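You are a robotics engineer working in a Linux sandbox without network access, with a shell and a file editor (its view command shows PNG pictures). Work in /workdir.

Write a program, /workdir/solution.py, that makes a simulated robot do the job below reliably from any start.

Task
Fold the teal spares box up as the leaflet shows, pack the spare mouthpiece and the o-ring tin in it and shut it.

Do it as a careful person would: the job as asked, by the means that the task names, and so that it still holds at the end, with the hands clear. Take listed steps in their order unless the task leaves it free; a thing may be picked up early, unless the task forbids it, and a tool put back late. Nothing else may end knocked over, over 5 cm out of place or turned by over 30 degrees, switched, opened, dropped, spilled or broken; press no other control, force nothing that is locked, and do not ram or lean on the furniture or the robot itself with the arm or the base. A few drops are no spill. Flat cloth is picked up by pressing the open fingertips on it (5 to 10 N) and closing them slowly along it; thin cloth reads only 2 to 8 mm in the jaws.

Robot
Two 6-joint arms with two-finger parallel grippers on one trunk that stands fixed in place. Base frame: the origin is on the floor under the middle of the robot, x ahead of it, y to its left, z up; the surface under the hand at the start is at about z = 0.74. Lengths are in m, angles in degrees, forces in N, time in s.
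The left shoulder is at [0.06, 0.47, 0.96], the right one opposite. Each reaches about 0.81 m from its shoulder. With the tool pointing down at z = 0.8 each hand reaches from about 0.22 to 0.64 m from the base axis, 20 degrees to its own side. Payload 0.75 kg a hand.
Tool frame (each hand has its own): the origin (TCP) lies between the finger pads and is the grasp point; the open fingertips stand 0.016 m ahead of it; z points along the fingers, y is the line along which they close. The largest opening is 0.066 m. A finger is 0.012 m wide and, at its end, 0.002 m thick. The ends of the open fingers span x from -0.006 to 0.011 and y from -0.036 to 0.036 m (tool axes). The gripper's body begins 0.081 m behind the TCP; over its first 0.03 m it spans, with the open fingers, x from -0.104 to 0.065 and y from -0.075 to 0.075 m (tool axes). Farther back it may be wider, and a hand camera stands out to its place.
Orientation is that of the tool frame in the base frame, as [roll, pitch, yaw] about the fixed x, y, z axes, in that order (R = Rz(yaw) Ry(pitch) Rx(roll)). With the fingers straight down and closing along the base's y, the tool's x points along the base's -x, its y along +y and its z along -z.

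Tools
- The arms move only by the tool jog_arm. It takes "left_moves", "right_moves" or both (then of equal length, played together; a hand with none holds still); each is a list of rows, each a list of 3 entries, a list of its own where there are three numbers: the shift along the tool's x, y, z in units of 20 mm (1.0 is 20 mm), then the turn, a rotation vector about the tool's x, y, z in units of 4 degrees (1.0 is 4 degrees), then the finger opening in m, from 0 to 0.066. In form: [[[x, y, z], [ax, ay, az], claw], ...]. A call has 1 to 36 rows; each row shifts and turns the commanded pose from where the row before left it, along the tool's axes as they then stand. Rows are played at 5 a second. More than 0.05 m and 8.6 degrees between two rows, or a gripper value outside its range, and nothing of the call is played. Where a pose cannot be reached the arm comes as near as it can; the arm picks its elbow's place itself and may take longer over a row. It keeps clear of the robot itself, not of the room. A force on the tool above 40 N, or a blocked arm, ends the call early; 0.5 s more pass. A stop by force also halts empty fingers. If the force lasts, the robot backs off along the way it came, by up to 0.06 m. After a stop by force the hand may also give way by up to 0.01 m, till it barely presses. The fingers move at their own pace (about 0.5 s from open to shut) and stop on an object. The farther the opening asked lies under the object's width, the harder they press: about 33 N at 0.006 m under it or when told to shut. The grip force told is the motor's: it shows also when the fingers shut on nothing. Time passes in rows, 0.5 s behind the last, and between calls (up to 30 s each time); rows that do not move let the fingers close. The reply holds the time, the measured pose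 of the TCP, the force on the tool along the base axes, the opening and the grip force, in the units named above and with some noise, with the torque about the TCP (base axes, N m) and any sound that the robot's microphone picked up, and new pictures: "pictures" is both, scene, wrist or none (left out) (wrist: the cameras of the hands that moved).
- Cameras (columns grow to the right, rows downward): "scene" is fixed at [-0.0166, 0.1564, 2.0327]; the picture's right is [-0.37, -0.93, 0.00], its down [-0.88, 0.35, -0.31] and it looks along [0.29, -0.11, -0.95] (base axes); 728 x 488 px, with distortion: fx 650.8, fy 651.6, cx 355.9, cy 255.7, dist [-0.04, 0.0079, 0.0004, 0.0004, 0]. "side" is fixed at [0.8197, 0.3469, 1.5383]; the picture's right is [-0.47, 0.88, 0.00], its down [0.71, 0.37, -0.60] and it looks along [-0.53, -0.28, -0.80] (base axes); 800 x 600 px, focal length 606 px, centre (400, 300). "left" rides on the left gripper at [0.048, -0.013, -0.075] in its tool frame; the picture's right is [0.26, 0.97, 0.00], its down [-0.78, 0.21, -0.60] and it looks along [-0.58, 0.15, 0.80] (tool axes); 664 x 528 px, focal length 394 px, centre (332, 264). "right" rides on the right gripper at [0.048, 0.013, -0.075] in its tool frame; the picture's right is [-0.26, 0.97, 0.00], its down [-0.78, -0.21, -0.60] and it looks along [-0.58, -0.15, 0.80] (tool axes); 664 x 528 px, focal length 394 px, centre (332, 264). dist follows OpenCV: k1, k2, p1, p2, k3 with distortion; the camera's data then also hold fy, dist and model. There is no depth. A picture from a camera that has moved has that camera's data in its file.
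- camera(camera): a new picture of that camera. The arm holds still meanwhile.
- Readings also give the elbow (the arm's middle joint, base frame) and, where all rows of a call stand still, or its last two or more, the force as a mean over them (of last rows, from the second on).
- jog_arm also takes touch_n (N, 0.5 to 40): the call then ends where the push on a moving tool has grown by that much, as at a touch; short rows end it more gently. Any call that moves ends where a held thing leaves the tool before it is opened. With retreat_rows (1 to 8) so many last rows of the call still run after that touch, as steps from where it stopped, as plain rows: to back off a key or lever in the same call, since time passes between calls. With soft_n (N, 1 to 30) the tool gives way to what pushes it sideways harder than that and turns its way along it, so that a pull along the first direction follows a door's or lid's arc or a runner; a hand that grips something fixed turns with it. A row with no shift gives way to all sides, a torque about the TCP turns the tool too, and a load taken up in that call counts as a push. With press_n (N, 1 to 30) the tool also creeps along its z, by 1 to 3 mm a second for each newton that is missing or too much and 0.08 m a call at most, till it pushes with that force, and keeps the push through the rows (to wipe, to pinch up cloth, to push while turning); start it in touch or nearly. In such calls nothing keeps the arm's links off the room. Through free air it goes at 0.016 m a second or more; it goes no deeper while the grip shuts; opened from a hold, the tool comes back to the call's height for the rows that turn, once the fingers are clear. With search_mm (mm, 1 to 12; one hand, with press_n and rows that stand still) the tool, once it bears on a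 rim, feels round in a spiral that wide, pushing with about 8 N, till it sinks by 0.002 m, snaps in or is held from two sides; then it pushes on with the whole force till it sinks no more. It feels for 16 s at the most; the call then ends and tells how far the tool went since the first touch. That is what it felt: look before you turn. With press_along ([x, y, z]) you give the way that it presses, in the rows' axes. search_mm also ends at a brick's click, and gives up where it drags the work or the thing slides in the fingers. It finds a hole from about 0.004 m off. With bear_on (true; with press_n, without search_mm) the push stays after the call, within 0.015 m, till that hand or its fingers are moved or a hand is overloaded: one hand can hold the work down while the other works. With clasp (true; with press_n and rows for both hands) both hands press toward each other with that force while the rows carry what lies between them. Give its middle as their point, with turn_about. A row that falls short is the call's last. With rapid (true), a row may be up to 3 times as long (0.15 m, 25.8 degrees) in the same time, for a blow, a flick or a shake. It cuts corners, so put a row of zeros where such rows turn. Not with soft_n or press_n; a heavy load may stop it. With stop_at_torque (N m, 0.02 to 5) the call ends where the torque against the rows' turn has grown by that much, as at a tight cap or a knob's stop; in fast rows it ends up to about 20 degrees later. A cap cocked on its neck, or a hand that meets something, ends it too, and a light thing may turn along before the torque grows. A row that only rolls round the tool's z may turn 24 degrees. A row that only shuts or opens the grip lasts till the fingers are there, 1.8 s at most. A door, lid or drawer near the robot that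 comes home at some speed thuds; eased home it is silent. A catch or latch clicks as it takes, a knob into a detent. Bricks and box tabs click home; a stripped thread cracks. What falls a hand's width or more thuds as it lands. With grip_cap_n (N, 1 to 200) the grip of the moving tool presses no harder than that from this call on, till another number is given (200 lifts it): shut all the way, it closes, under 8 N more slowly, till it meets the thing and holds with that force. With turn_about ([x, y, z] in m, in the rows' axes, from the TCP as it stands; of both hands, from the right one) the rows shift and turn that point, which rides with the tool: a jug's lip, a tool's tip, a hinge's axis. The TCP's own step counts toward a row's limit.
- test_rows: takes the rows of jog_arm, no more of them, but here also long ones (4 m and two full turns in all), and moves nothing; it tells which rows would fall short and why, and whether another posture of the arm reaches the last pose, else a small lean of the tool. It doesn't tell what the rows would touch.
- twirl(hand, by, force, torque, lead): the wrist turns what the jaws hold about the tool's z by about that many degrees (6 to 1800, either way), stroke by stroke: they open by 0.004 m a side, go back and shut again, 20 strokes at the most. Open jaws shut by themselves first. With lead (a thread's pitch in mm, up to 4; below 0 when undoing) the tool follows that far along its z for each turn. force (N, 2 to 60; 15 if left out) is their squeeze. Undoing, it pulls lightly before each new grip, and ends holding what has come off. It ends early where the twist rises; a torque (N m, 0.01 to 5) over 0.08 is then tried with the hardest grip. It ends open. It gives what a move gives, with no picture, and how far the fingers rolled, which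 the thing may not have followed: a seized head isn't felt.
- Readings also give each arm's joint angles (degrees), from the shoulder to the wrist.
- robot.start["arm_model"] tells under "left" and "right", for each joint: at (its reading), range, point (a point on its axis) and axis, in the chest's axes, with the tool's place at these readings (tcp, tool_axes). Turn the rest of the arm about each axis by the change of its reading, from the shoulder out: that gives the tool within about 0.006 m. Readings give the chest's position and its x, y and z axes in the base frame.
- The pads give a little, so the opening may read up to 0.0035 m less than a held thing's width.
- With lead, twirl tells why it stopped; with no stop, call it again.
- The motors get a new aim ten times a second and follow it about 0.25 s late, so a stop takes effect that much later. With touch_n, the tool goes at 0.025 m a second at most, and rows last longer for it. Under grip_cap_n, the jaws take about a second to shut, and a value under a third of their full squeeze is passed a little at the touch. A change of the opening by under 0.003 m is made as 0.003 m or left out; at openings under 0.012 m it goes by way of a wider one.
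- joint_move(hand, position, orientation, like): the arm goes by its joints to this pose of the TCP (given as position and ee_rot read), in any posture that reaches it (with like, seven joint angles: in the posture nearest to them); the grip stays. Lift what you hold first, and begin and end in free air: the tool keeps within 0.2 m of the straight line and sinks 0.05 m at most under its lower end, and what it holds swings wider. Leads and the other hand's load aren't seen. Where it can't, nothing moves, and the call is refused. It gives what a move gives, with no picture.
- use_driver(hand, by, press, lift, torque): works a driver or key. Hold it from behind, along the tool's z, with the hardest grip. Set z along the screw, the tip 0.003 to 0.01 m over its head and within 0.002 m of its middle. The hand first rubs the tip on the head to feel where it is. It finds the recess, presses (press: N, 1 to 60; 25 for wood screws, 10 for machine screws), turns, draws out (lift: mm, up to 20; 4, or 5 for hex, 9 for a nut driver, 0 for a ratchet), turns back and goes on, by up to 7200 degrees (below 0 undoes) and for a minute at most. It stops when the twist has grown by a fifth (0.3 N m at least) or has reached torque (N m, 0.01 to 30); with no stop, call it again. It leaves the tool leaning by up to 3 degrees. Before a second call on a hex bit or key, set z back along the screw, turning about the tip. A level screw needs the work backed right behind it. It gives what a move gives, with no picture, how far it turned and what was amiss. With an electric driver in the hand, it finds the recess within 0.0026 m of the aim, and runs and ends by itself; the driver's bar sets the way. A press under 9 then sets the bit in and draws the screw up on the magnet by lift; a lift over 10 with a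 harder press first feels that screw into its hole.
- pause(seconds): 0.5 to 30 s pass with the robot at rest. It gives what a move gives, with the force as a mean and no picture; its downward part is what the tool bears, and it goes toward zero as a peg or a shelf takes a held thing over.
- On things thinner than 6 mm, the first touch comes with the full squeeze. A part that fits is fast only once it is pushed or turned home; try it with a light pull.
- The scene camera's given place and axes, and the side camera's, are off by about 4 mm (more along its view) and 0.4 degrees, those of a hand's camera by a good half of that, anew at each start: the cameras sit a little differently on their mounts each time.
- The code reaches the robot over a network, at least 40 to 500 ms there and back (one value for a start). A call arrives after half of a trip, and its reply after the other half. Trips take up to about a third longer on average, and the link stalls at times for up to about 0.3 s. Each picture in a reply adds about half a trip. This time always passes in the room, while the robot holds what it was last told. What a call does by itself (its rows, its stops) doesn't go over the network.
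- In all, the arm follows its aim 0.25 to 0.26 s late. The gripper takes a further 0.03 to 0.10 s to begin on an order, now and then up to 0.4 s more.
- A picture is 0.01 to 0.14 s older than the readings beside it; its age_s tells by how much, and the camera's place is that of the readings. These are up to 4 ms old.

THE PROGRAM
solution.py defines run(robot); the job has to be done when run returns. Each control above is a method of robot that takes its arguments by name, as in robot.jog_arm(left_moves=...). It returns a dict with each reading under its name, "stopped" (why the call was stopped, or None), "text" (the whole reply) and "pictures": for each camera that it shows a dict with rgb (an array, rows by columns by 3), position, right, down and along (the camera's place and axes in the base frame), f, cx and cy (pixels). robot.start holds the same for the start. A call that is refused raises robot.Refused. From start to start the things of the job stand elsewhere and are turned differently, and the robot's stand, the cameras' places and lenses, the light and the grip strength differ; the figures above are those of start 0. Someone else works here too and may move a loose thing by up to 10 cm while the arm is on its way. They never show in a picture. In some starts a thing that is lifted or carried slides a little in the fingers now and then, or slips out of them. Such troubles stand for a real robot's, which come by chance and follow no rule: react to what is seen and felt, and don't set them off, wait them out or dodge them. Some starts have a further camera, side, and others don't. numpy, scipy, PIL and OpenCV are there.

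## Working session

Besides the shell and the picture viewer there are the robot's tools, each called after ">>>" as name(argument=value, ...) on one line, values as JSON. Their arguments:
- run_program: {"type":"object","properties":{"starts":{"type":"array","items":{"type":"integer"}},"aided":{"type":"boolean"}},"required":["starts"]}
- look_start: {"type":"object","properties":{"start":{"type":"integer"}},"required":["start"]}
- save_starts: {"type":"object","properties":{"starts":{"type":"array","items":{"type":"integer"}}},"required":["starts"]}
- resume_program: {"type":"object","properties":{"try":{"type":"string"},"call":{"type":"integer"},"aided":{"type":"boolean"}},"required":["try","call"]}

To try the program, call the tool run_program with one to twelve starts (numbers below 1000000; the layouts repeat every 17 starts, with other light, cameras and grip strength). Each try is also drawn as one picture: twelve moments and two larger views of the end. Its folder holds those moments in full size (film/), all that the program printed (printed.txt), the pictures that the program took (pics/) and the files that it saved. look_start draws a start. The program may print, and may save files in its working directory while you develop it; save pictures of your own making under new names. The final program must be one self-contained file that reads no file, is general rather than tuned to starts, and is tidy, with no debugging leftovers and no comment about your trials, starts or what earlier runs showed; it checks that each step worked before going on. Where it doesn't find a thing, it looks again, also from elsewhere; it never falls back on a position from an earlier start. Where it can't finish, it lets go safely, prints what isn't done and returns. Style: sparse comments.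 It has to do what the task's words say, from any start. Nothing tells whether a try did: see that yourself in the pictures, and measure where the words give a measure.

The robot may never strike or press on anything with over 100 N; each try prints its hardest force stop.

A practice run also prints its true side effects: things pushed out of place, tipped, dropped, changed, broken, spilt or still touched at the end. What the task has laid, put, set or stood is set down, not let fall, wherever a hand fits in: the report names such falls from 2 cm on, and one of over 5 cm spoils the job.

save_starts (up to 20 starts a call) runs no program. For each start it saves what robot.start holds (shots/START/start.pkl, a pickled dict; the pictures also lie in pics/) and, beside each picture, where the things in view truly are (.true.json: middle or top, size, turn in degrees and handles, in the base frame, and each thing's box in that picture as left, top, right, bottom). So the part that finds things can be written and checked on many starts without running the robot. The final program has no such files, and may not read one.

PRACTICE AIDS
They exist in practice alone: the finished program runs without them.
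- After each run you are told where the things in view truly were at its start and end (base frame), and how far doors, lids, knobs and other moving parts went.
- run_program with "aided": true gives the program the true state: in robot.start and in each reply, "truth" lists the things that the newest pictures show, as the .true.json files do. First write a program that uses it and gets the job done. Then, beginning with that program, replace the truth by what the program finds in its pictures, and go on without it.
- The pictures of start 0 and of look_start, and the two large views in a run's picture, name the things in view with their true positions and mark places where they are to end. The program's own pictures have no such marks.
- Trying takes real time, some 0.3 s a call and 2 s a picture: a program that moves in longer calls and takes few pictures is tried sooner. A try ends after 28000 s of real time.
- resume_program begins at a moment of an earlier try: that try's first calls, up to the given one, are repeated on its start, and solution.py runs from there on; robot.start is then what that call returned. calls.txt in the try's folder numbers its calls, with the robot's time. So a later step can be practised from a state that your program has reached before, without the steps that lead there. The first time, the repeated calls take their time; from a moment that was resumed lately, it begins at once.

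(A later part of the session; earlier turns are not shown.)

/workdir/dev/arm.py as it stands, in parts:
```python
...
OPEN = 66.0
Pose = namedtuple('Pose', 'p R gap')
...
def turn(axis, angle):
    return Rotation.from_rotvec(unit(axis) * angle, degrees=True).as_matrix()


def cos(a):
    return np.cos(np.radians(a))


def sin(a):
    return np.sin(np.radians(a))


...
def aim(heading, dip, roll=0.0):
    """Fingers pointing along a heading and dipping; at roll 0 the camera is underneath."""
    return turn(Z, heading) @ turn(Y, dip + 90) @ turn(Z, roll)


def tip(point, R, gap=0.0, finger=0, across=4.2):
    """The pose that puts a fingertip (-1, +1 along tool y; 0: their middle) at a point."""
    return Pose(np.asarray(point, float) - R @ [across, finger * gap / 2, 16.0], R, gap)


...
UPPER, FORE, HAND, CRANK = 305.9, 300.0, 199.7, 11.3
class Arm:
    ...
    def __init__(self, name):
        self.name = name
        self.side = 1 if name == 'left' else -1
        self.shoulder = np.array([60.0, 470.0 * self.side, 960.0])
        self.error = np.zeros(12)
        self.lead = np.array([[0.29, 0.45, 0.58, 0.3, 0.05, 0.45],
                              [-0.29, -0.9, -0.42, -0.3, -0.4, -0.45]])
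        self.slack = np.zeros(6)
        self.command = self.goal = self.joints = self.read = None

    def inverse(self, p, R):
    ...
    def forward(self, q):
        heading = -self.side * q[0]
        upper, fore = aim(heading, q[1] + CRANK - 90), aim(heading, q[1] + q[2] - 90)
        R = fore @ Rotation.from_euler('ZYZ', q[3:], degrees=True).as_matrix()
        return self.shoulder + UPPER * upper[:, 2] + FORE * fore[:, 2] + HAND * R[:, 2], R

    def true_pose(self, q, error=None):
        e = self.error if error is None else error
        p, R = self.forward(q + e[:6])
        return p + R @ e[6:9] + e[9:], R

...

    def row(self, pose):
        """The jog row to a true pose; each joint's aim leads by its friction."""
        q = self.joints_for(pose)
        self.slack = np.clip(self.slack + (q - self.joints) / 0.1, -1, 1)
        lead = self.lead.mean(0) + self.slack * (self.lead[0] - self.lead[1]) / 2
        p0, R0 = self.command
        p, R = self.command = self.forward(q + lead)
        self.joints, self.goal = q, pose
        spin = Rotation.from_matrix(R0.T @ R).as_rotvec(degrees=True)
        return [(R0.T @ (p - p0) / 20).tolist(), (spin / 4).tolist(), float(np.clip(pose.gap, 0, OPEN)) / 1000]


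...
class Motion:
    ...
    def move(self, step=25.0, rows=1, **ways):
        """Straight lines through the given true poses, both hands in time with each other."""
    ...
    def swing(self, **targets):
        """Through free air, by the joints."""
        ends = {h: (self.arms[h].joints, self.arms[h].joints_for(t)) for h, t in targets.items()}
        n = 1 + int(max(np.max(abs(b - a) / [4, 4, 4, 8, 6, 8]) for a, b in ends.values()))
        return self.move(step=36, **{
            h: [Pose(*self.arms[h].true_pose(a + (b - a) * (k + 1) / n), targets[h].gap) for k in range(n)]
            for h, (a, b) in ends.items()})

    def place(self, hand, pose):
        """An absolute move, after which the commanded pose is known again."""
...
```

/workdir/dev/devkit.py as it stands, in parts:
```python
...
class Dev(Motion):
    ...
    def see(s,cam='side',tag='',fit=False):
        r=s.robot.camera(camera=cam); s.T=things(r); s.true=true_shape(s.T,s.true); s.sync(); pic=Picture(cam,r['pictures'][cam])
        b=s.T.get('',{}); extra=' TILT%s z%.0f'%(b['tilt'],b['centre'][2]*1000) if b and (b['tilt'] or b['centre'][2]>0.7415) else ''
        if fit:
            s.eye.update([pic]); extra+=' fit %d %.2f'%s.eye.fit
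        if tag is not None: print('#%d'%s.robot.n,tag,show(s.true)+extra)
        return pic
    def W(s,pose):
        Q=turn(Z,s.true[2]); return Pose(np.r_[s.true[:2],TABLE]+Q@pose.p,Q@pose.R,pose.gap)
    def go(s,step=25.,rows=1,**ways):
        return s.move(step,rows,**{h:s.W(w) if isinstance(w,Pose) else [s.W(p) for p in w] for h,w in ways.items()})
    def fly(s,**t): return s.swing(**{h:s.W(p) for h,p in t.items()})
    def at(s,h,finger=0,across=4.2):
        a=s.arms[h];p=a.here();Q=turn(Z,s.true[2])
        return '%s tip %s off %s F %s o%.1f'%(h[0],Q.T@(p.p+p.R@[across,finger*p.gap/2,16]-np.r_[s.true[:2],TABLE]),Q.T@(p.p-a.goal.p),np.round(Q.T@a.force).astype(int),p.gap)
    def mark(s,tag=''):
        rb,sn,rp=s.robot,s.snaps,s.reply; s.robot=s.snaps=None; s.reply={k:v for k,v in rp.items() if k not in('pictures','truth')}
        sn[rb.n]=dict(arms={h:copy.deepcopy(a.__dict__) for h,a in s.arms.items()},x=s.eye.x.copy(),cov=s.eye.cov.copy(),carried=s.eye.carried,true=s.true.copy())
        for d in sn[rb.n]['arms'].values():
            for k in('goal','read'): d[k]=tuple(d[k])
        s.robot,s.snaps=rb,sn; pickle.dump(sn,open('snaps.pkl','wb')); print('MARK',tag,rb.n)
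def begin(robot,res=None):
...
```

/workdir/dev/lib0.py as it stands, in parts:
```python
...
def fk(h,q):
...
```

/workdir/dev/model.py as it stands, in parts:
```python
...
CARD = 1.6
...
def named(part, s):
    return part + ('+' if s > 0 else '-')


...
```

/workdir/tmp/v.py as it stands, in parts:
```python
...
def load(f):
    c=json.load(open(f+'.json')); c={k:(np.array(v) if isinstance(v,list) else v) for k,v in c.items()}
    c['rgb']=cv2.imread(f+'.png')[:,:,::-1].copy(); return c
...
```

>>> run_program(starts=[0], aided=true)

```text
start 0: the program ran to its end; ended at 77 s after 64 calls; force stops 0; side effects: none; picture: runs/011_start0/film.png
truly, at the start (base frame, m): teal spares box middle [0.359, -0.031, 0.741], turned -12.0 degrees; spare mouthpiece middle [0.379, 0.291, 0.749], turned 10.0 degrees; teal spares box inside top [0.359, -0.029, 0.742], turned -12.0 degrees; o-ring tin middle [0.393, -0.251, 0.748], turned -88.0 degrees; teal spares box lid middle [0.395, 0.135, 0.741], turned to -0.0 degrees (shut 90.0, open 0.0); teal spares box lid flap middle [0.412, 0.212, 0.741], turned to -0.0 degrees (shut 90.0, open 0.0); teal spares box left lid wing middle [0.301, 0.159, 0.741], turned to 0.0 degrees (shut 90.0, open 0.0); teal spares box back wall middle [0.378, 0.054, 0.741], turned to -0.0 degrees (shut 90.0, open 0.0); teal spares box right lid wing middle [0.491, 0.118, 0.741], turned to 0.0 degrees (shut 90.0, open 0.0); teal spares box inner wall middle [0.328, -0.172, 0.741], turned to -0.0 degrees (shut 90.0, open 0.0); teal spares box wall top middle [0.334, -0.144, 0.741], turned to -0.0 degrees (shut 90.0, open 0.0); teal spares box left back ear middle [0.272, 0.076, 0.741], turned to 0.0 degrees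 (shut 90.0, open 0.0); teal spares box front wall middle [0.341, -0.115, 0.741], turned to -0.0 degrees (shut 90.0, open 0.0); teal spares box right front ear middle [0.446, -0.138, 0.741], turned to -0.0 degrees (shut 90.0, open 0.0); teal spares box right back ear middle [0.483, 0.031, 0.741], turned to 0.0 degrees (shut 90.0, open 0.0); teal spares box left front ear middle [0.235, -0.092, 0.741], turned to -0.0 degrees (shut 90.0, open 0.0)
truly, at the end (base frame, m): teal spares box middle [0.359, -0.031, 0.741], turned -12.0 degrees; spare mouthpiece middle [0.379, 0.291, 0.749], turned 10.0 degrees; teal spares box inside top [0.359, -0.029, 0.742], turned -12.0 degrees; o-ring tin middle [0.393, -0.251, 0.748], turned -88.0 degrees; teal spares box inner wall middle [0.328, -0.172, 0.741], turned to -0.0 degrees (shut 90.0, open 0.0); teal spares box wall top middle [0.334, -0.144, 0.741], turned to -0.0 degrees (shut 90.0, open 0.0); teal spares box front wall middle [0.341, -0.115, 0.741], turned to -0.0 degrees (shut 90.0, open 0.0); teal spares box left lid wing middle [0.301, 0.159, 0.741], turned to 0.0 degrees (shut 90.0, open 0.0); teal spares box lid middle [0.395, 0.135, 0.741], turned to -0.0 degrees (shut 90.0, open 0.0); teal spares box back wall middle [0.378, 0.054, 0.741], turned to -0.0 degrees (shut 90.0, open 0.0); teal spares box left back ear middle [0.272, 0.076, 0.741], turned to 0.0 degrees (shut 90.0, open 0.0); teal spares box left front ear middle [0.235, -0.092, 0.741], turned to -0.0 degrees (shut 90.0, open 0.0); teal spares box lid flap middle [0.412, 0.212, 0.741], turned to -0.0 degrees (shut 90.0, open 0.0); teal spares box right front ear middle [0.446, -0.138, 0.741], turned to -0.0 degrees (shut 90.0, open 0.0); teal spares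 box right lid wing middle [0.491, 0.118, 0.741], turned to 0.0 degrees (shut 90.0, open 0.0); teal spares box left side middle [0.254, -0.007, 0.741], turned to -0.0 degrees (shut 90.0, open 0.0)
truly, parts that move: teal spares box lid turns from 90 (shut) to 0 (open) degrees: -0 at the start, -0 to -0 on the way, -0 at the end; teal spares box lid flap turns from 90 (shut) to 0 (open) degrees: -0 at the start, -0 to -0 on the way, -0 at the end; teal spares box left lid wing turns from 90 (shut) to 0 (open) degrees: 0 at the start, 0 to 0 on the way, 0 at the end; teal spares box back wall turns from 90 (shut) to 0 (open) degrees: -0 at the start, -0 to -0 on the way, -0 at the end; teal spares box right lid wing turns from 90 (shut) to 0 (open) degrees: 0 at the start, 0 to 0 on the way, 0 at the end; teal spares box inner wall turns from 90 (shut) to 0 (open) degrees: -0 at the start, -0 to -0 on the way, -0 at the end; teal spares box wall top turns from 90 (shut) to 0 (open) degrees: -0 at the start, -0 to -0 on the way, -0 at the end; teal spares box left back ear turns from 90 (shut) to 0 (open) degrees: 0 at the start, 0 to 0 on the way, 0 at the end
right r tip [  -2.1 -200.3  192.7] off [-1.7  0.  -7.2] F [2 3 0] o65.9 [ 0.2  1.3 -0.2 -0.4  0.5  0.3] [28.9, -9.6, 0.0, 130.1, 38.9, 43.6, -73.8] [ 28.9  -9.7 130.1  38.9  43.7 -73.7]
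left l tip [ -1.7 200.2 186. ] off [ -1.2  -0.1 -13.9] F [ 4 -1  0] o65.9 [ 0.3  1.7 -0.1  0.7  0.  -0.6] [27.3, 16.7, 0.0, 97.5, 37.6, 63.3, -91.2] [ 27.3  16.7  97.5 -37.6  63.3  91.2]
```

```bash
cd /workdir; cat > tmp/an2.py <<'E'
import pickle,numpy as np,sys
np.set_printoptions(precision=2,suppress=True,linewidth=200)
L=pickle.load(open(sys.argv[1]+'/log.pkl','rb'))
for h in('right','left'):
  A=[l for l in L if l['h']==h];D=[l for l in A if not l['rep']]
  off=np.array([l['off'] for l in D]);print(h,'off',off[:25].mean(0),off[:25].std(0),off[25:].mean(0),off[25:].std(0))
  print(' creep',np.array([np.linalg.norm(A[i]['off']-A[i-1]['off']) for i in range(len(A)) if A[i]['rep']]))
  for j in range(6):
    e=np.array([l['q'][j]-l['cmd'][j] for l in D]);dq=np.array([l['dq'][j] for l in D])
    print(' ',j,' | '.join('%.2f+-%.2f(%d)'%(e[m].mean(),e[m].std(),m.sum()) if m.any() else '-' for m in (dq<-2,(dq>-2)&(dq<-.6),(dq>-.6)&(dq<-.2),(dq>.2)&(dq<.6),(dq>.6)&(dq<2),dq>2)))
E
python3 tmp/an2.py runs/011_start0
```

```text
right off [-3.58 -4.15 -8.06] [0.75 0.88 0.79] [-3.54 -3.44 -7.38] [0.77 0.92 0.81]
 creep [1.43 0.35 0.24 0.22 0.86 0.95 0.51 0.2  0.33 0.32]
  0 0.23+-0.08(6) | 0.25+-0.17(7) | 0.21+-0.09(9) | -0.24+-0.15(6) | -0.28+-0.16(7) | -0.26+-0.11(4)
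  1 1.52+-0.11(5) | 1.61+-0.12(13) | 1.64+-0.09(8) | 0.36+-0.04(3) | 0.25+-0.11(6) | 0.26+-0.11(7)
  2 0.95+-0.17(8) | 0.80+-0.11(6) | 0.86+-0.12(4) | 0.09+-0.13(12) | 0.08+-0.17(6) | 0.06+-0.13(5)
  3 -0.01+-0.43(6) | 0.01+-0.31(7) | 0.01+-0.23(6) | 0.19+-0.55(7) | -0.14+-0.22(5) | -0.16+-0.74(5)
  4 0.00+-0.10(4) | 0.11+-0.15(8) | -0.01+-0.13(4) | -0.18+-0.15(12) | -0.08+-0.15(7) | -0.23+-0.11(2)
  5 0.17+-0.59(9) | 0.16+-0.34(6) | 0.12+-0.60(6) | -0.40+-0.37(6) | -0.24+-0.24(8) | -0.35+-0.35(10)
left off [ -3.22   3.73 -12.86] [0.93 1.24 1.24] [-4.    4.36 -9.77] [1.   0.92 1.11]
 creep [0.3  0.46 0.51 0.46 0.37 0.22 0.64 0.3  0.35 0.51]
  0 0.09+-0.10(4) | 0.25+-0.10(5) | 0.23+-0.12(6) | -0.31+-0.10(6) | -0.28+-0.06(8) | -0.23+-0.08(3)
  1 1.96+-0.21(6) | 1.88+-0.23(10) | 1.91+-0.15(8) | 0.49+-0.10(5) | 0.44+-0.15(8) | 0.35+-0.18(8)
  2 1.01+-0.22(10) | 1.02+-0.33(7) | 0.98+-0.15(4) | 0.15+-0.32(5) | 0.11+-0.21(5) | -0.08+-0.25(11)
  3 0.37+-0.06(2) | 0.24+-0.14(5) | 0.35+-0.17(7) | -0.12+-0.17(7) | -0.00+-0.04(3) | 0.20+-0.33(4)
  4 0.28+-0.25(9) | 0.14+-0.14(10) | -0.03+-0.14(2) | -0.02+-0.33(3) | -0.01+-0.24(4) | -0.05+-0.21(9)
  5 0.52+-0.23(7) | 0.47+-0.28(7) | 0.49+-0.17(4) | -0.42+-0.31(4) | -0.31+-0.29(6) | -0.26+-0.24(5)
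```

```bash
cd /workdir; python3 - <<'E'
s=open('dev/arm.py').read()
s=s.replace('''        self.lead = np.array([[0.29, 0.45, 0.58, 0.3, 0.05, 0.45],
                              [-0.29, -0.9, -0.42, -0.3, -0.4, -0.45]])
''','''        self.sag = np.array([0.0, 1.05, 0.5, 0.0, 0.0, 0.0])
        self.friction = np.array([0.25, 0.68, 0.42, 0.15, 0.12, 0.35])
''')
s=s.replace('''        lead = self.lead.mean(0) + self.slack * (self.lead[0] - self.lead[1]) / 2
''','''        lead = self.slack * self.friction - self.sag * self.levers(q)
''')
s=s.replace('''    def row(self, pose):''','''    def levers(self, q):
        elbow, fore = UPPER * sin(q[1] + CRANK), FORE * cos(q[1] + q[2] - 90)
        hand = HAND * self.forward(q)[1][:, 2] @ aim(-self.side * q[0], 0)[:, 2]
        return np.array([1, (elbow + fore + 0.15 * hand) / 450, (fore + 0.4 * hand) / 280, 1, 1, 1])

    def learn(self):
        """Adapts sag and friction to where a free move came to rest."""
        miss = np.clip(self.inverse(*self.read[:2]) - self.joints, -0.5, 0.5)
        self.sag += 0.2 * miss
        self.friction = np.clip(self.friction - 0.15 * miss * self.slack, 0, 1.2)

    def row(self, pose):''')
s=s.replace('''        return self.move(step=36, **{
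            h: [Pose(*self.arms[h].true_pose(a + (b - a) * (k + 1) / n), targets[h].gap) for k in range(n)]
            for h, (a, b) in ends.items()})
''','''        ways = {h: [Pose(*self.arms[h].true_pose(a + (b - a) * t), targets[h].gap)
                    for t in np.r_[1:n, n - 0.4, n - 0.1, n] / n] for h, (a, b) in ends.items()}
        if self.move(step=36, **ways):
            for h in targets:
                self.arms[h].learn()
''')
open('dev/arm.py','w').write(s)
E
cat > dev/g0.py <<'E'
SIDE={'left':1,'right':-1}
def survey(b):
    for h,s in SIDE.items(): b.place(h,b.W(tip([0,s*200,200],aim(-90*s,55),OPEN)))
    b.see('scene','clear',True)
    for h,s in SIDE.items():
        for p,R in [([0,s*80,150],aim(-90*s,55)),([70,s*40,70],aim(-90*s,50,-10*s)),([-60,s*40,70],aim(-90*s,50,10*s)),([0,s*60,90],aim(-90*s,40,-90*s)),([0,s*60,90],aim(-90*s,85,-90*s))]:
            b.fly(**{h:tip(p,R,OPEN)}); b.see(h,None,True)
        b.fly(**{h:tip([0,s*150,120],aim(-90*s,55),OPEN)}); print(b.at(h),b.arms[h].sag*10,b.arms[h].friction*10)
E
cat > dev/f2.py <<'E'
def run(robot):
    b=begin(robot); survey(b); b.mark('survey'); log=[]
    for h,P,R in(('right',[170,-120,0],aim(90,50)),('right',[170,-120,0],aim(45,70)),('left',[170,230,0],aim(-90,50))):
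        a=b.arms[h]; P=np.array(P,float)
        b.fly(**{h:tip(P+[0,0,40],R)}); b.go(**{h:tip(P+[0,0,8],R)},step=10); print(b.at(h))
        for d in([0,0,4],[0,0,0],[0,0,-4],[0,0,-8],[0,0,-12],[6,0,-14],[-6,0,-14],[0,6,-14],[0,-6,-14],[0,0,-20],[0,0,-8],[0,0,10]):
            b.go(**{h:tip(P+d,R)},rows=2); print(d,b.at(h))
            q=a.inverse(*a.read[:2]);log.append(dict(h=h,q=q,cmd=a.inverse(*a.command),F=a.force,T=b.reply[h+'_torque'],sag=a.sag*a.levers(q)))
        b.go(**{h:tip(P+[0,0,80],R)})
    pickle.dump(log,open('log.pkl','wb'))
E
cat dev/arm.py dev/model.py dev/devkit.py dev/g0.py dev/f2.py > solution.py
```

```text
(no output)
```

>>> run_program(starts=[0], aided=true)

```text
start 0: the program ran to its end; ended at 101 s after 70 calls; force stops 1, the hardest at 41 N; side effects: none; picture: runs/012_start0/film.png
truly, at the start (base frame, m): teal spares box middle [0.359, -0.031, 0.741], turned -12.0 degrees; spare mouthpiece middle [0.379, 0.291, 0.749], turned 10.0 degrees; teal spares box inside top [0.359, -0.029, 0.742], turned -12.0 degrees; o-ring tin middle [0.393, -0.251, 0.748], turned -88.0 degrees; teal spares box lid middle [0.395, 0.135, 0.741], turned to -0.0 degrees (shut 90.0, open 0.0); teal spares box lid flap middle [0.412, 0.212, 0.741], turned to -0.0 degrees (shut 90.0, open 0.0); teal spares box left lid wing middle [0.301, 0.159, 0.741], turned to 0.0 degrees (shut 90.0, open 0.0); teal spares box back wall middle [0.378, 0.054, 0.741], turned to -0.0 degrees (shut 90.0, open 0.0); teal spares box right lid wing middle [0.491, 0.118, 0.741], turned to 0.0 degrees (shut 90.0, open 0.0); teal spares box inner wall middle [0.328, -0.172, 0.741], turned to -0.0 degrees (shut 90.0, open 0.0); teal spares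 box wall top middle [0.334, -0.144, 0.741], turned to -0.0 degrees (shut 90.0, open 0.0); teal spares box left back ear middle [0.272, 0.076, 0.741], turned to 0.0 degrees (shut 90.0, open 0.0); teal spares box front wall middle [0.341, -0.115, 0.741], turned to -0.0 degrees (shut 90.0, open 0.0); teal spares box right front ear middle [0.446, -0.138, 0.741], turned to -0.0 degrees (shut 90.0, open 0.0); teal spares box right back ear middle [0.483, 0.031, 0.741], turned to 0.0 degrees (shut 90.0, open 0.0); teal spares box left front ear middle [0.235, -0.092, 0.741], turned to -0.0 degrees (shut 90.0, open 0.0)
truly, at the end (base frame, m): teal spares box middle [0.359, -0.031, 0.741], turned -12.0 degrees; spare mouthpiece middle [0.379, 0.291, 0.749], turned 10.0 degrees; teal spares box inside top [0.359, -0.029, 0.742], turned -12.0 degrees; o-ring tin middle [0.393, -0.251, 0.748], turned -88.0 degrees; teal spares box right front ear middle [0.446, -0.138, 0.741], turned to -0.0 degrees (shut 90.0, open 0.0); teal spares box right lid wing middle [0.491, 0.118, 0.741], turned to 0.0 degrees (shut 90.0, open 0.0); spares box leaflet middle [0.73, 0.127, 0.873], turned -93.0 degrees; teal spares box right side middle [0.465, -0.054, 0.741], turned to -0.0 degrees (shut 90.0, open 0.0); teal spares box right back ear middle [0.483, 0.031, 0.741], turned to 0.0 degrees (shut 90.0, open 0.0); teal spares box lid flap middle [0.412, 0.212, 0.741], turned to -0.0 degrees (shut 90.0, open 0.0); teal spares box wall top middle [0.334, -0.144, 0.741], turned to -0.0 degrees (shut 90.0, open 0.0); teal spares box lid middle [0.395, 0.135, 0.741], turned to -0.0 degrees (shut 90.0, open 0.0); teal spares box inner wall middle [0.328, -0.172, 0.741], turned to -0.0 degrees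 (shut 90.0, open 0.0); teal spares box front wall middle [0.341, -0.115, 0.741], turned to -0.0 degrees (shut 90.0, open 0.0); blue hose plug middle [0.607, -0.373, 0.747], turned -90.0 degrees; teal spares box back wall middle [0.378, 0.054, 0.741], turned to -0.0 degrees (shut 90.0, open 0.0)
truly, parts that move: teal spares box lid turns from 90 (shut) to 0 (open) degrees: -0 at the start, -0 to -0 on the way, -0 at the end; teal spares box lid flap turns from 90 (shut) to 0 (open) degrees: -0 at the start, -0 to -0 on the way, -0 at the end; teal spares box left lid wing turns from 90 (shut) to 0 (open) degrees: 0 at the start, 0 to 0 on the way, 0 at the end; teal spares box back wall turns from 90 (shut) to 0 (open) degrees: -0 at the start, -0 to -0 on the way, -0 at the end; teal spares box right lid wing turns from 90 (shut) to 0 (open) degrees: 0 at the start, 0 to 0 on the way, 0 at the end; teal spares box inner wall turns from 90 (shut) to 0 (open) degrees: -0 at the start, -0 to -0 on the way, -0 at the end; teal spares box wall top turns from 90 (shut) to 0 (open) degrees: -0 at the start, -0 to -0 on the way, -0 at the end; teal spares box left back ear turns from 90 (shut) to 0 (open) degrees: 0 at the start, 0 to 0 on the way, 0 at the end
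 [0. 0. 0.] F [2 1 0] o0.0
[-6, 0, -14] r tip [ 173.3 -118.4    2.4] off [ 8.9  1.2 16.2] F [-1 -5 13] o0.7
[0, 6, -14] r tip [ 178.9 -115.5    2.4] off [ 8.6 -1.8 16.3] F [-10 -13  15] o1.1
[0, -6, -14] r tip [ 176.7 -117.6    2.5] off [ 6.2  8.  16.3] F [4 4 0] o0.0
[0, 0, -20] r tip [ 177.7 -117.4    2.2] off [ 7.3  2.2 22. ] F [-15 -17  25] o1.8
[0, 0, -8] r tip [ 176.3 -117.8    2.7] off [ 6.   2.1 10.6] F [ 3  2 -2] o0.0
[0, 0, 10] r tip [ 174.6 -119.4   18.4] off [4.3 0.5 8.3] F [ 3  1 -2] o0.0
r tip [ 172.4 -118.9   15.2] off [2.2 0.9 7.1] F [0 0 2] o0.0
[0, 0, 4] r tip [ 171.9 -119.6   10.2] off [1.7 0.3 6.2] F [ 0 -1  2] o0.0
[0, 0, 0] r tip [ 170.5 -120.7    4.8] off [ 0.4 -0.7  4.8] F [-3 -3  1] o0.0
[0, 0, -4] r tip [ 171.4 -119.4    1.6] off [1.3 0.5 5.6] F [-2 -3  1] o0.0
[0, 0, -8] r tip [ 172.2 -119.1    0.5] off [2.1 0.8 8.5] F [-5 -6  8] o0.0
[0, 0, -12] r tip [ 172.8 -118.9    0.2] off [ 2.7  1.1 12.2] F [-10 -12  15] o0.0
[6, 0, -14] r tip [ 175.2 -116.6    0.2] off [-0.9  3.3 14.2] F [-8 -6  7] o0.0
[-6, 0, -14] r tip [ 175.2 -116.4    0.7] off [10.8  3.2 14.6] F [5 3 1] o0.0
[0, 6, -14] r tip [ 175.1 -116.3    0.3] off [ 4.9 -2.3 14.3] F [-11 -13  16] o0.0
[0, -6, -14] r tip [ 174.7 -117.1    0.8] off [ 4.3  8.5 14.7] F [4 5 0] o0.0
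[0, 0, -20] r tip [ 175.  -117.2    0.3] off [ 4.7  2.6 20.2] F [-14 -15  23] o0.0
[0, 0, -8] r tip [ 174.  -117.7    0.7] off [3.7 2.1 8.7] F [ 4  4 -2] o0.0
[0, 0, 10] r tip [ 172.9 -119.2   16.2] off [2.6 0.7 6.2] F [ 3  2 -2] o0.0
l tip [171.1 230.2   9.9] off [1.  0.1 2. ] F [-6  1  4] o0.0
[0, 0, 4] l tip [170.8 230.4   5.5] off [0.7 0.3 1.5] F [-9  0  4] o0.0
[0, 0, 0] l tip [171.1 230.2   2.8] off [1.  0.2 2.8] F [-9  2  6] o0.0
[0, 0, -4] l tip [172.6 230.    2.6] off [2.5 0.  6.6] F [-12   2  11] o0.0
[0, 0, -8] l tip [173.3 230.    2.4] off [ 3.2  0.1 10.4] F [-16   4  14] o0.0
[0, 0, -12] l tip [173.8 229.9   2.4] off [ 3.6  0.  14.3] F [-17   4  17] o0.0
[6, 0, -14] l tip [177.3 230.1   2.4] off [ 1.3  0.4 16.3] F [-20   6  20] o0.0
[-6, 0, -14] l tip [177.3 230.1   2.7] off [12.5  0.3 16.5] F [11 -1  6] o0.0
[0, 6, -14] l tip [177.1 230.4   2.4] off [ 6.8 -5.3 16.3] F [-7  0 13] o0.0
[0, -6, -14] l tip [177.5 230.2   2.6] off [ 7.3  6.4 16.5] F [-14   6  18] o0.0
[0, 0, -20] l tip [177.7 230.3   2.4] off [ 7.4  0.6 22.2] F [-14   7  22] o0.0
[0, 0, -8] l tip [177.4 230.5   2.8] off [ 7.1  0.7 10.8] F [ 7 -1  4] o0.0
[0, 0, 10] l tip [169.3 233.2   3.2] off [-0.5  3.1 -6.8] F [ 7 -1 -4] o0.0
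```

```bash
cd /workdir; head -5 runs/012_start0/printed.txt; python3 - <<'E'
exec(open('/workdir/dev/lib0.py').read())
L=pickle.load(open('runs/012_start0/log.pkl','rb'))
for g in range(3):
  D=L[12*g:12*g+12];h=D[0]['h']
  E=np.array([l['q']-l['cmd']-l['sag'] for l in D]);T=np.array([fk(h,l['q'])[2].T@np.r_[l['F'],l['T']] for l in D])
  print(h,np.round(D[0]['q']))
  for j in range(6):
    k=np.polyfit(np.radians(E[:,j]),T[:,j],1);print(j,'kp %.0f off %.2f res %.2f'%(k[0],k[1],(T[:,j]-np.polyval(k,np.radians(E[:,j]))).std()),np.round(E[:,j],1),np.round(T[:,j],1))
E
```

```text
#3 clear [359.1 -30.6 -12.3]  fit 329 0.08
l tip [  0.3 150.  119.1] off [ 0.3  0.1 -0.9] F [ 4 -2 -2] o65.9 [-0.1 11.5  4.8  0.3 -0.1  0.2] [2.7 6.9 4.4 2.3 1.2 3.4]
r tip [   0.5 -149.7  121.4] off [0.4 0.3 1.5] F [ 2  3 -1] o65.9 [ 0.5 10.9  5.2 -1.7 -0.5  0.7] [2.  6.5 4.3 2.  1.1 2.5]
MARK survey 25
r tip [ 169.5 -120.     7.6] off [-0.6  0.  -0.4] F [-3 -2  2] o0.0
right [  20.   42.   99.   71.   35. -111.]
0 kp 68 off -0.05 res 0.28 [ 0.2  0.1 -0.  -0.2 -0.4 -0.1 -0.9 -1.   0.6 -0.7 -0.3 -0.3] [ 0.4  0.2  0.1 -0.1 -0.2 -0.2 -1.7 -1.3  0.1 -0.8 -0.2 -0.6]
1 kp 192 off 1.45 res 1.39 [-0.7 -0.9 -1.4 -1.8 -2.2 -1.  -2.3 -2.6 -0.8 -3.2 -0.4 -0.3] [-0.4 -1.7 -4.3 -6.4 -9.  -0.5 -5.9 -4.6 -1.2 -8.4  0.5  0.5]
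2 kp 124 off 0.13 res 0.44 [ 0.5  0.5  0.6  0.7  0.8 -0.5 -0.8  0.6 -0.9  0.7 -0.8 -0.5] [ 0.5  1.4  1.2  1.6  1.9 -0.9 -2.   1.9 -2.3  1.8 -0.7 -0.6]
3 kp 46 off -0.18 res 0.27 [ 0.1  0.1  0.   0.1  0.   0.2  0.3  0.1  1.   0.1  0.2 -0.3] [-0.1 -0.3 -0.2 -0.3 -0.3  0.3  0.5 -0.5  0.6 -0.4  0.1  0.1]
4 kp 114 off 0.22 res 0.49 [ 0.   0.3  0.7  1.1  1.7  0.1  0.8  0.4 -0.3  0.9 -0.2 -0.5] [ 0.5  1.1  1.7  2.5  3.4 -0.2  0.7  1.7 -0.4  2.9 -0.4 -0.6]
5 kp -0 off 0.05 res 0.05 [-0.1 -0.2 -0.1 -0.2 -0.3 -0.1  0.1 -0.3 -0.4 -0.2 -0.4 -0.1] [ 0.   0.   0.1  0.1  0.1  0.   0.1 -0.   0.1  0.1 -0.   0. ]
right [33. 38. 95.  1. 25.  4.]
0 kp 50 off -0.06 res 0.16 [-0.2 -0.2 -0.2 -0.2 -0.3  0.5 -0.8 -0.6  0.7 -0.2 -0.2 -0.2] [-0.4 -0.  -0.4 -0.4 -0.5  0.6 -0.5 -0.6  0.5 -0.3 -0.1 -0.2]
1 kp 105 off 0.67 res 1.53 [-1.5 -1.4 -1.5 -1.7 -2.2 -2.6 -0.4 -2.6 -0.6 -3.2 -0.2 -0. ] [-0.8  0.1  0.2 -2.5 -4.5 -2.  -1.8 -4.6 -1.5 -7.7 -0.2  0.6]
2 kp 168 off 0.38 res 0.47 [-0.2 -0.   0.2  0.2  0.4  0.6 -1.2  0.7 -1.   0.4 -0.4 -0.2] [-0.2  1.1  1.2  0.8  2.1  1.6 -2.6  2.5 -2.7  1.6 -1.6 -0.6]
3 kp -3 off -0.08 res 0.09 [-0.4 -0.3 -0.4 -0.3 -0.3 -0.2 -0.1 -0.5 -1.  -0.7 -0.8 -0.9] [-0.1 -0.  -0.1 -0.1 -0.1  0.1 -0.1 -0.2  0.1 -0.1 -0.  -0.1]
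4 kp 100 off -0.16 res 0.56 [ 0.1  0.5  0.2  0.7  1.   1.2 -0.1  1.  -0.2  1.2 -0.4 -0.6] [ 0.1  0.6  0.7  1.   2.   0.9 -1.1  2.3 -1.2  2.3 -0.8 -0.5]
5 kp 1 off -0.04 res 0.04 [ 0.2  0.1  0.2  0.1  0.1  0.2 -0.2  0.1  1.3  0.4  0.5  0.7] [-0.  -0.  -0.1 -0.1 -0.   0.1 -0.  -0.1  0.  -0.1 -0.  -0. ]
left [ 19.  63.  52. -43.  64. 104.]
0 kp 79 off -0.08 res 0.74 [ 0.4  0.4  0.3  0.2  0.1  0.  -0.4  0.5 -1.3 -0.2  0.1  0.1] [ 1.3  0.6  0.8  0.2  0.6  0.2 -1.7  1.2 -0.8 -1.5 -0.5 -0.8]
1 kp 133 off -2.75 res 1.69 [-0.9 -0.9 -0.9 -1.2 -1.6 -1.9 -0.4 -1.5 -1.8 -2.   0.3  1.5] [-1.1 -2.  -4.1 -5.5 -6.7 -7.8 -5.6 -6.2 -7.3 -9.5 -3.9  0.7]
2 kp 130 off 0.18 res 0.74 [ 0.4  0.2 -0.4 -0.4 -0.3  0.  -1.4 -0.8 -0.3 -0.9 -1.8 -1. ] [ 0.9  0.6  0.   0.  -0.4 -0.3 -4.8 -1.8 -1.  -2.  -3.1 -1. ]
3 kp 45 off -0.43 res 0.17 [ 0.5  0.5  0.4  0.1 -0.  -0.6 -0.7 -1.  -0.7 -0.7 -0.3  0.3] [ 0.  -0.  -0.3 -0.3 -0.5 -0.8 -1.2 -1.2 -0.7 -1.  -1.   0. ]
4 kp 136 off -0.21 res 1.01 [ 0.   0.3  0.8  1.1  1.3  1.7 -0.5  0.5  1.2  1.9  0.4  0.1] [ 1.5  1.6  2.2  2.9  3.1  4.2 -2.   1.7  3.   3.1 -1.1 -1.5]
5 kp 5 off 0.01 res 0.09 [-0.  -0.1 -0.4 -0.3 -0.4  0.2 -0.5 -0.2  0.1 -0.6 -0.3 -0. ] [ 0.1  0.1  0.   0.   0.  -0.1 -0.  -0.1 -0.  -0.2  0.   0.1]
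```

```bash
cd /workdir; sed -n 5,15p runs/012_start0/printed.txt | cut -c1-400
```

```text
r tip [ 169.5 -120.     7.6] off [-0.6  0.  -0.4] F [-3 -2  2] o0.0
[0, 0, 4] r tip [ 170.4 -119.4    4.1] off [0.3 0.6 0.1] F [-2 -1  2] o0.0
[0, 0, 0] r tip [ 170.9 -119.5    2.4] off [0.8 0.4 2.4] F [-6 -5  7] o0.0
[0, 0, -4] r tip [ 171.1 -119.4    2.3] off [1.  0.4 6.2] F [-9 -8 13] o0.0
[0, 0, -8] r tip [ 171.7 -119.3    2.2] off [ 1.7  0.4 10.1] F [-13 -12  20] o0.0
[0, 0, -12] r tip [ 172.  -119.2    2.1] off [ 2.   0.4 13.9] F [-17 -17  28] o0.0
STOPPED stopped in row 2 (right hand): the force on the tool passed its limit at 41 N (the readings are from after the stop); the commanded pose is now the measured one
[6, 0, -14] r tip [ 172.4 -118.4    2.8] off [0. 0. 0.] F [2 1 0] o0.0
[-6, 0, -14] r tip [ 173.3 -118.4    2.4] off [ 8.9  1.2 16.2] F [-1 -5 13] o0.7
[0, 6, -14] r tip [ 178.9 -115.5    2.4] off [ 8.6 -1.8 16.3] F [-10 -13  15] o1.1
[0, -6, -14] r tip [ 176.7 -117.6    2.5] off [ 6.2  8.  16.3] F [4 4 0] o0.0
```

```bash
cd /workdir; cat >> dev/g0.py <<'E'
CORNER=9.3
def drag(b,target):
    R=aim(-90,55); at=np.array([0,20,CARD])
    b.fly(left=tip(at+[0,0,30],R,OPEN,0,CORNER))
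    hold=tip(at-[0,0,4],R,OPEN,0,CORNER)
    b.go(left=[tip(at+[0,0,5],R,OPEN,0,CORNER),hold],step=8)
    a=b.true[:3].copy(); n=int(max(np.linalg.norm(target[:2]-a[:2])/8,abs(target[2]-a[2])/3))+1; way=[]
    for t in np.arange(1,n+1)/n:
        b.true[:3]=a+t*(target-a); way.append(b.W(hold))
    b.move(left=way); b.go(left=tip(at+[0,0,30],R,OPEN,0,CORNER)); b.see('side','dragged')
def hold(b,u,v,depth=7,dip=50,gap=OPEN):
    R=aim(-90,dip); P=lambda w:tip([u,v,CARD+w],R,gap,0,CORNER)
    b.go(left=[P(25),P(4)]); b.go(left=P(-depth),step=6)
def unhold(b,up=30):
    g=b.arms['left'].goal; b.move(left=g._replace(p=g.p+Z*up))
def side(b,s,pre=5,top=138,dwell=0):
    R=turn(Y,10*s)@aim(90,50); v=-10; n=named('side',s)
    P=lambda u,w,gap=OPEN:tip([s*u,v,w],R,gap,-s,CORNER)
    arc=lambda a,r,gap=OPEN:P(81+r*cos(a),r*sin(a),gap)
    b.fly(right=P(145,40)); hold(b,-40*s,0)
    for k in range(3):
        b.go(right=[P(143,15),P(141,3)]); b.go(right=P(140,-1.5),step=3); print(b.at('right',-s,CORNER))
        b.go(right=[P(135-pre,-1),P(135-pre,0)]+[P(81+54*cos(a)-pre,54*sin(a)) for a in(8,18,28,38)]); b.see('side','lift '+b.at('right',-s,CORNER))
        b.go(right=[P(135,38),P(145,30)]); b.see('side','free')
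        if b.eye[n]>2.5: break
    b.go(right=[P(143,10),P(141,2)]); b.go(right=[P(140,-.5),P(132,-.5),P(125,1),P(118,8)],step=5); b.see('side','under '+b.at('right',-s,CORNER))
    b.go(right=[arc(a,40,np.interp(a,[60,100],[66,35])) for a in np.linspace(28,top,12)]); b.see('side','top '+b.at('right',-s,CORNER))
    if dwell: b.robot.pause(seconds=dwell)
    b.go(right=[P(60,55,35),P(75,80,35)]); unhold(b); b.see('side','rest')
E
cat > dev/f3.py <<'E'
RES=('012_start0',25)
def run(robot):
    b=begin(robot,RES)
    drag(b,np.array([400,-25,0.])); b.mark('dragged')
    side(b,1,dwell=20); b.mark('side+')
    side(b,-1,dwell=20); b.mark('side-')
E
cat > mk.sh <<'E'
cd /workdir; cat dev/arm.py dev/model.py dev/devkit.py dev/g0.py dev/$1.py > solution.py
E
sh mk.sh f3
```

```text
(no output)
```

>>> resume_program(try="012_start0", call=25, aided=true)

```text
start 0: the program ran to its end; ended at 161 s after 65 calls; force stops 0; side effects: none; picture: runs/013_start0/film.png
truly, at the start (base frame, m): teal spares box middle [0.359, -0.031, 0.741], turned -12.0 degrees; spare mouthpiece middle [0.379, 0.291, 0.749], turned 10.0 degrees; teal spares box inside top [0.359, -0.029, 0.742], turned -12.0 degrees; o-ring tin middle [0.393, -0.251, 0.748], turned -88.0 degrees; teal spares box lid middle [0.395, 0.135, 0.741], turned to -0.0 degrees (shut 90.0, open 0.0); teal spares box lid flap middle [0.412, 0.212, 0.741], turned to -0.0 degrees (shut 90.0, open 0.0); teal spares box left lid wing middle [0.301, 0.159, 0.741], turned to 0.0 degrees (shut 90.0, open 0.0); teal spares box back wall middle [0.378, 0.054, 0.741], turned to -0.0 degrees (shut 90.0, open 0.0); teal spares box right lid wing middle [0.491, 0.118, 0.741], turned to 0.0 degrees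 (shut 90.0, open 0.0); teal spares box inner wall middle [0.328, -0.172, 0.741], turned to -0.0 degrees (shut 90.0, open 0.0); teal spares box wall top middle [0.334, -0.144, 0.741], turned to -0.0 degrees (shut 90.0, open 0.0); teal spares box left back ear middle [0.272, 0.076, 0.741], turned to 0.0 degrees (shut 90.0, open 0.0); teal spares box front wall middle [0.341, -0.115, 0.741], turned to -0.0 degrees (shut 90.0, open 0.0); teal spares box right front ear middle [0.446, -0.138, 0.741], turned to -0.0 degrees (shut 90.0, open 0.0); teal spares box right back ear middle [0.483, 0.031, 0.741], turned to 0.0 degrees (shut 90.0, open 0.0); teal spares box left front ear middle [0.235, -0.092, 0.741], turned to -0.0 degrees (shut 90.0, open 0.0)
truly, at the end (base frame, m): teal spares box middle [0.427, -0.045, 0.741], turned -8.0 degrees; spare mouthpiece middle [0.379, 0.291, 0.749], turned 10.0 degrees; teal spares box inside top [0.427, -0.044, 0.742], turned -8.0 degrees; o-ring tin middle [0.393, -0.254, 0.748], turned -89.0 degrees; teal spares box back wall middle [0.439, 0.04, 0.741], turned to -0.0 degrees (shut 90.0, open 0.0); teal spares box front wall middle [0.415, -0.131, 0.741], turned to 0.0 degrees (shut 90.0, open 0.0); teal spares box right side middle [0.534, -0.06, 0.741], turned to 0.3 degrees (shut 90.0, open 0.0); teal spares box left side middle [0.32, -0.03, 0.741], turned to 0.2 degrees (shut 90.0, open 0.0); teal spares box wall top middle [0.411, -0.16, 0.741], turned to 0.0 degrees (shut 90.0, open 0.0); teal spares box right back ear middle [0.545, 0.025, 0.741], turned to 0.3 degrees (shut 90.0, open 0.0); teal spares box left back ear middle [0.332, 0.055, 0.741], turned to 0.3 degrees (shut 90.0, open 0.0); teal spares box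 inner wall middle [0.407, -0.189, 0.741], turned to 0.0 degrees (shut 90.0, open 0.0); teal spares box right front ear middle [0.521, -0.146, 0.741], turned to 0.1 degrees (shut 90.0, open 0.0); teal spares box left front ear middle [0.308, -0.116, 0.741], turned to 0.1 degrees (shut 90.0, open 0.0); teal spares box lid middle [0.45, 0.123, 0.741], turned to 0.0 degrees (shut 90.0, open 0.0); teal spares box right lid wing middle [0.547, 0.112, 0.741], turned to 0.1 degrees (shut 90.0, open 0.0)
truly, parts that move: teal spares box lid turns from 90 (shut) to 0 (open) degrees: -0 at the start, -0 to -0 on the way, 0 at the end; teal spares box lid flap turns from 90 (shut) to 0 (open) degrees: -0 at the start, -0 to -0 on the way, -0 at the end; teal spares box left lid wing turns from 90 (shut) to 0 (open) degrees: 0 at the start, 0 to 0.2 on the way, 0.2 at the end; teal spares box back wall turns from 90 (shut) to 0 (open) degrees: -0 at the start, -0 to 0.1 on the way, -0 at the end; teal spares box right lid wing turns from 90 (shut) to 0 (open) degrees: 0 at the start, 0 to 0.1 on the way, 0.1 at the end; teal spares box inner wall turns from 90 (shut) to 0 (open) degrees: -0 at the start, -0 to -0 on the way, 0 at the end; teal spares box wall top turns from 90 (shut) to 0 (open) degrees: -0 at the start, -0 to -0 on the way, 0 at the end; teal spares box left back ear turns from 90 (shut) to 0 (open) degrees: 0 at the start, 0 to 0.3 on the way, 0.3 at the end
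#30 dragged [390.4 -29.2 -6.3] 
MARK dragged 30
r tip [139.9 -12.4  -0.7] off [ 0.  -2.4  1. ] F [-2 -3  5] o65.9
#37 lift r tip [117.7 -10.5  30.4] off [-0.7 -0.5 -2.8] F [ 4  3 -3] o65.9 [390.9 -35.8 -7.1] 
#39 free [390.9 -36.0 -7.1] 
r tip [140.5 -12.6  -0.9] off [ 0.6 -2.5  0.7] F [-1 -4  5] o65.9
#43 lift r tip [118.8 -11.9  29.2] off [ 0.3 -1.8 -4. ] F [ 4  4 -3] o65.9 [390.6 -36.7 -7.4] 
#45 free [390.6 -36.8 -7.4] 
r tip [139.9 -11.2  -0.7] off [-0.  -1.2  0.8] F [ 1 -1  4] o65.9
#49 lift r tip [117.3 -11.9  30.2] off [-1.  -1.8 -2.9] F [ 4  3 -3] o65.9 [390.2 -37.9 -7.9] 
#51 free [390.3 -37.9 -7.9] 
#54 under r tip [131.4 -20.    6.8] off [13.3 -9.3 -1.4] F [ 8  3 -2] o65.9 [388.1 -40.9 -9.4] S+8
#56 top r tip [ 51.6 -11.4  24.4] off [-0.5 -1.4 -2.3] F [0 0 1] o36.7 [386.5 -42.3 -10.4] 
#60 rest [386.1 -39.9 -10.7] 
MARK side+ 60
STOPPED stopped in row 5 (right hand): the arm was blocked (hand on the other arm); the commanded pose is now the measured one
r tip [-21.3 -10.3  52.6] off [115.5 -10.   52.9] F [  4 -15  26] o63.7
#67 lift r tip [-42.1 -23.7  48. ] off [ 75.4 -19.6  14.5] F [ 0 -1 -2] o65.9 [426.6 -45.4 -8.0] 
#69 free [426.6 -45.4 -8.0] 
r tip [-64.8 -26.4  14.6] off [ 74.  -22.3  16. ] F [-1 -2  2] o65.9
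#73 lift r tip [-44.4 -33.5  48.5] off [ 73.  -29.5  15. ] F [ 0 -1 -2] o65.9 [426.6 -45.4 -8.0] 
#75 free [426.6 -45.4 -8.0] 
r tip [-64.8 -27.7  14.7] off [ 74.  -23.5  16.1] F [-1 -2  2] o65.9
#79 lift r tip [-44.4 -33.8  48.5] off [ 73.  -29.7  15. ] F [ 0  0 -2] o65.9 [426.6 -45.4 -8.0] 
#81 free [426.6 -45.4 -8.0] 
#84 under r tip [-43.1 -32.8  21.8] off [ 73.7 -28.6  13.6] F [ 0  0 -2] o65.9 [426.6 -45.4 -8.0] 
#86 top r tip [ 21.1 -42.6  43.8] off [ 72.3 -35.9  17. ] F [-1 -1  2] o36.7 [426.6 -45.4 -8.0] 
#90 rest [426.6 -45.4 -8.0] 
MARK side- 90
```

```bash
cd /workdir; cat > tmp/an3.py <<'E'
exec(open('/workdir/dev/lib0.py').read())
from scipy.optimize import least_squares
np.set_printoptions(precision=2)
L=pickle.load(open('runs/012_start0/log.pkl','rb'))
G=[L[:5],L[6:12],L[12:24],L[24:35]]
for mode in('full','force','forcefirst'):
    def pred(z,l,g):
        J=fk(l['h'],l['q'])[2];tau=np.exp(z[:6])*np.radians(l['q']-l['cmd']-l['sag']-z[8+6*g:14+6*g])
        lam=np.exp(z[6]);w=np.exp(z[7])
        if mode=='full':
            A=J*np.array([1,1,1,w,w,w])[:,None];f=np.linalg.solve(A@A.T+lam**2*np.eye(6),A@tau);return np.r_[f[:3],f[3:]*w]
        F=np.linalg.solve(J[:3]@J[:3].T+lam**2*np.eye(3),J[:3]@tau)
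        if mode=='force': return np.r_[F,l['T']]
        return np.r_[F,np.linalg.lstsq(J[3:].T,tau-J[:3].T@F,rcond=None)[0]]
    def res(z): return np.r_[np.concatenate([(pred(z,l,g)-np.r_[l['F'],l['T']])*[1,1,1,10,10,10] for g,D in enumerate(G) for l in D]),z[8:]*1]
    f=least_squares(res,np.r_[np.log([60,200,150,20,50,20,.02,.3]),np.zeros(24)],loss='soft_l1')
    print(mode,f.cost,np.exp(f.x[:8]),f.fun[:-24].reshape(-1,6).std(0));print(f.x[8:].reshape(4,6))
E
python3 tmp/an3.py
```

```text
full 149.7208779151797 [ 95.36 173.65 174.59 145.56 211.13 144.92   0.12   0.04] [2.02 1.21 3.23 1.14 1.43 0.72]
[[-0.07  0.26  0.12  1.21  0.1  -1.5 ]
 [ 0.12 -0.53 -0.12  0.84 -0.21 -0.92]
 [-0.07 -0.58  0.07 -0.39 -0.16  0.35]
 [-0.11  1.22 -0.97 -0.09  0.65 -0.19]]
force 109.40002099795808 [    120.94     200.87     238.1      171.34     279.8  1951726.22       0.18       0.  ] [2.04 1.35 3.11 0.   0.   0.  ]
[[ 0.24  0.26 -0.03  0.12 -0.03 -0.  ]
 [ 0.01 -0.45 -0.47 -0.02  0.08 -0.  ]
 [-0.16 -0.28 -0.69 -0.14  0.98  0.  ]
 [ 0.15  0.56 -0.22  0.02 -0.15 -0.  ]]
forcefirst 209.97858431448773 [ 40.04 168.32 110.18  16.6  100.2   36.51   0.    14.25] [2.32 1.32 3.38 2.35 1.8  1.44]
[[-0.11  0.13  0.11  1.67 -0.34 -0.95]
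 [ 0.54 -0.53 -0.14  0.1  -0.16 -0.49]
 [ 0.14 -0.63  0.1  -0.31 -0.13  0.37]
 [-0.29  0.8  -0.14  2.35 -0.17 -0.48]]
```

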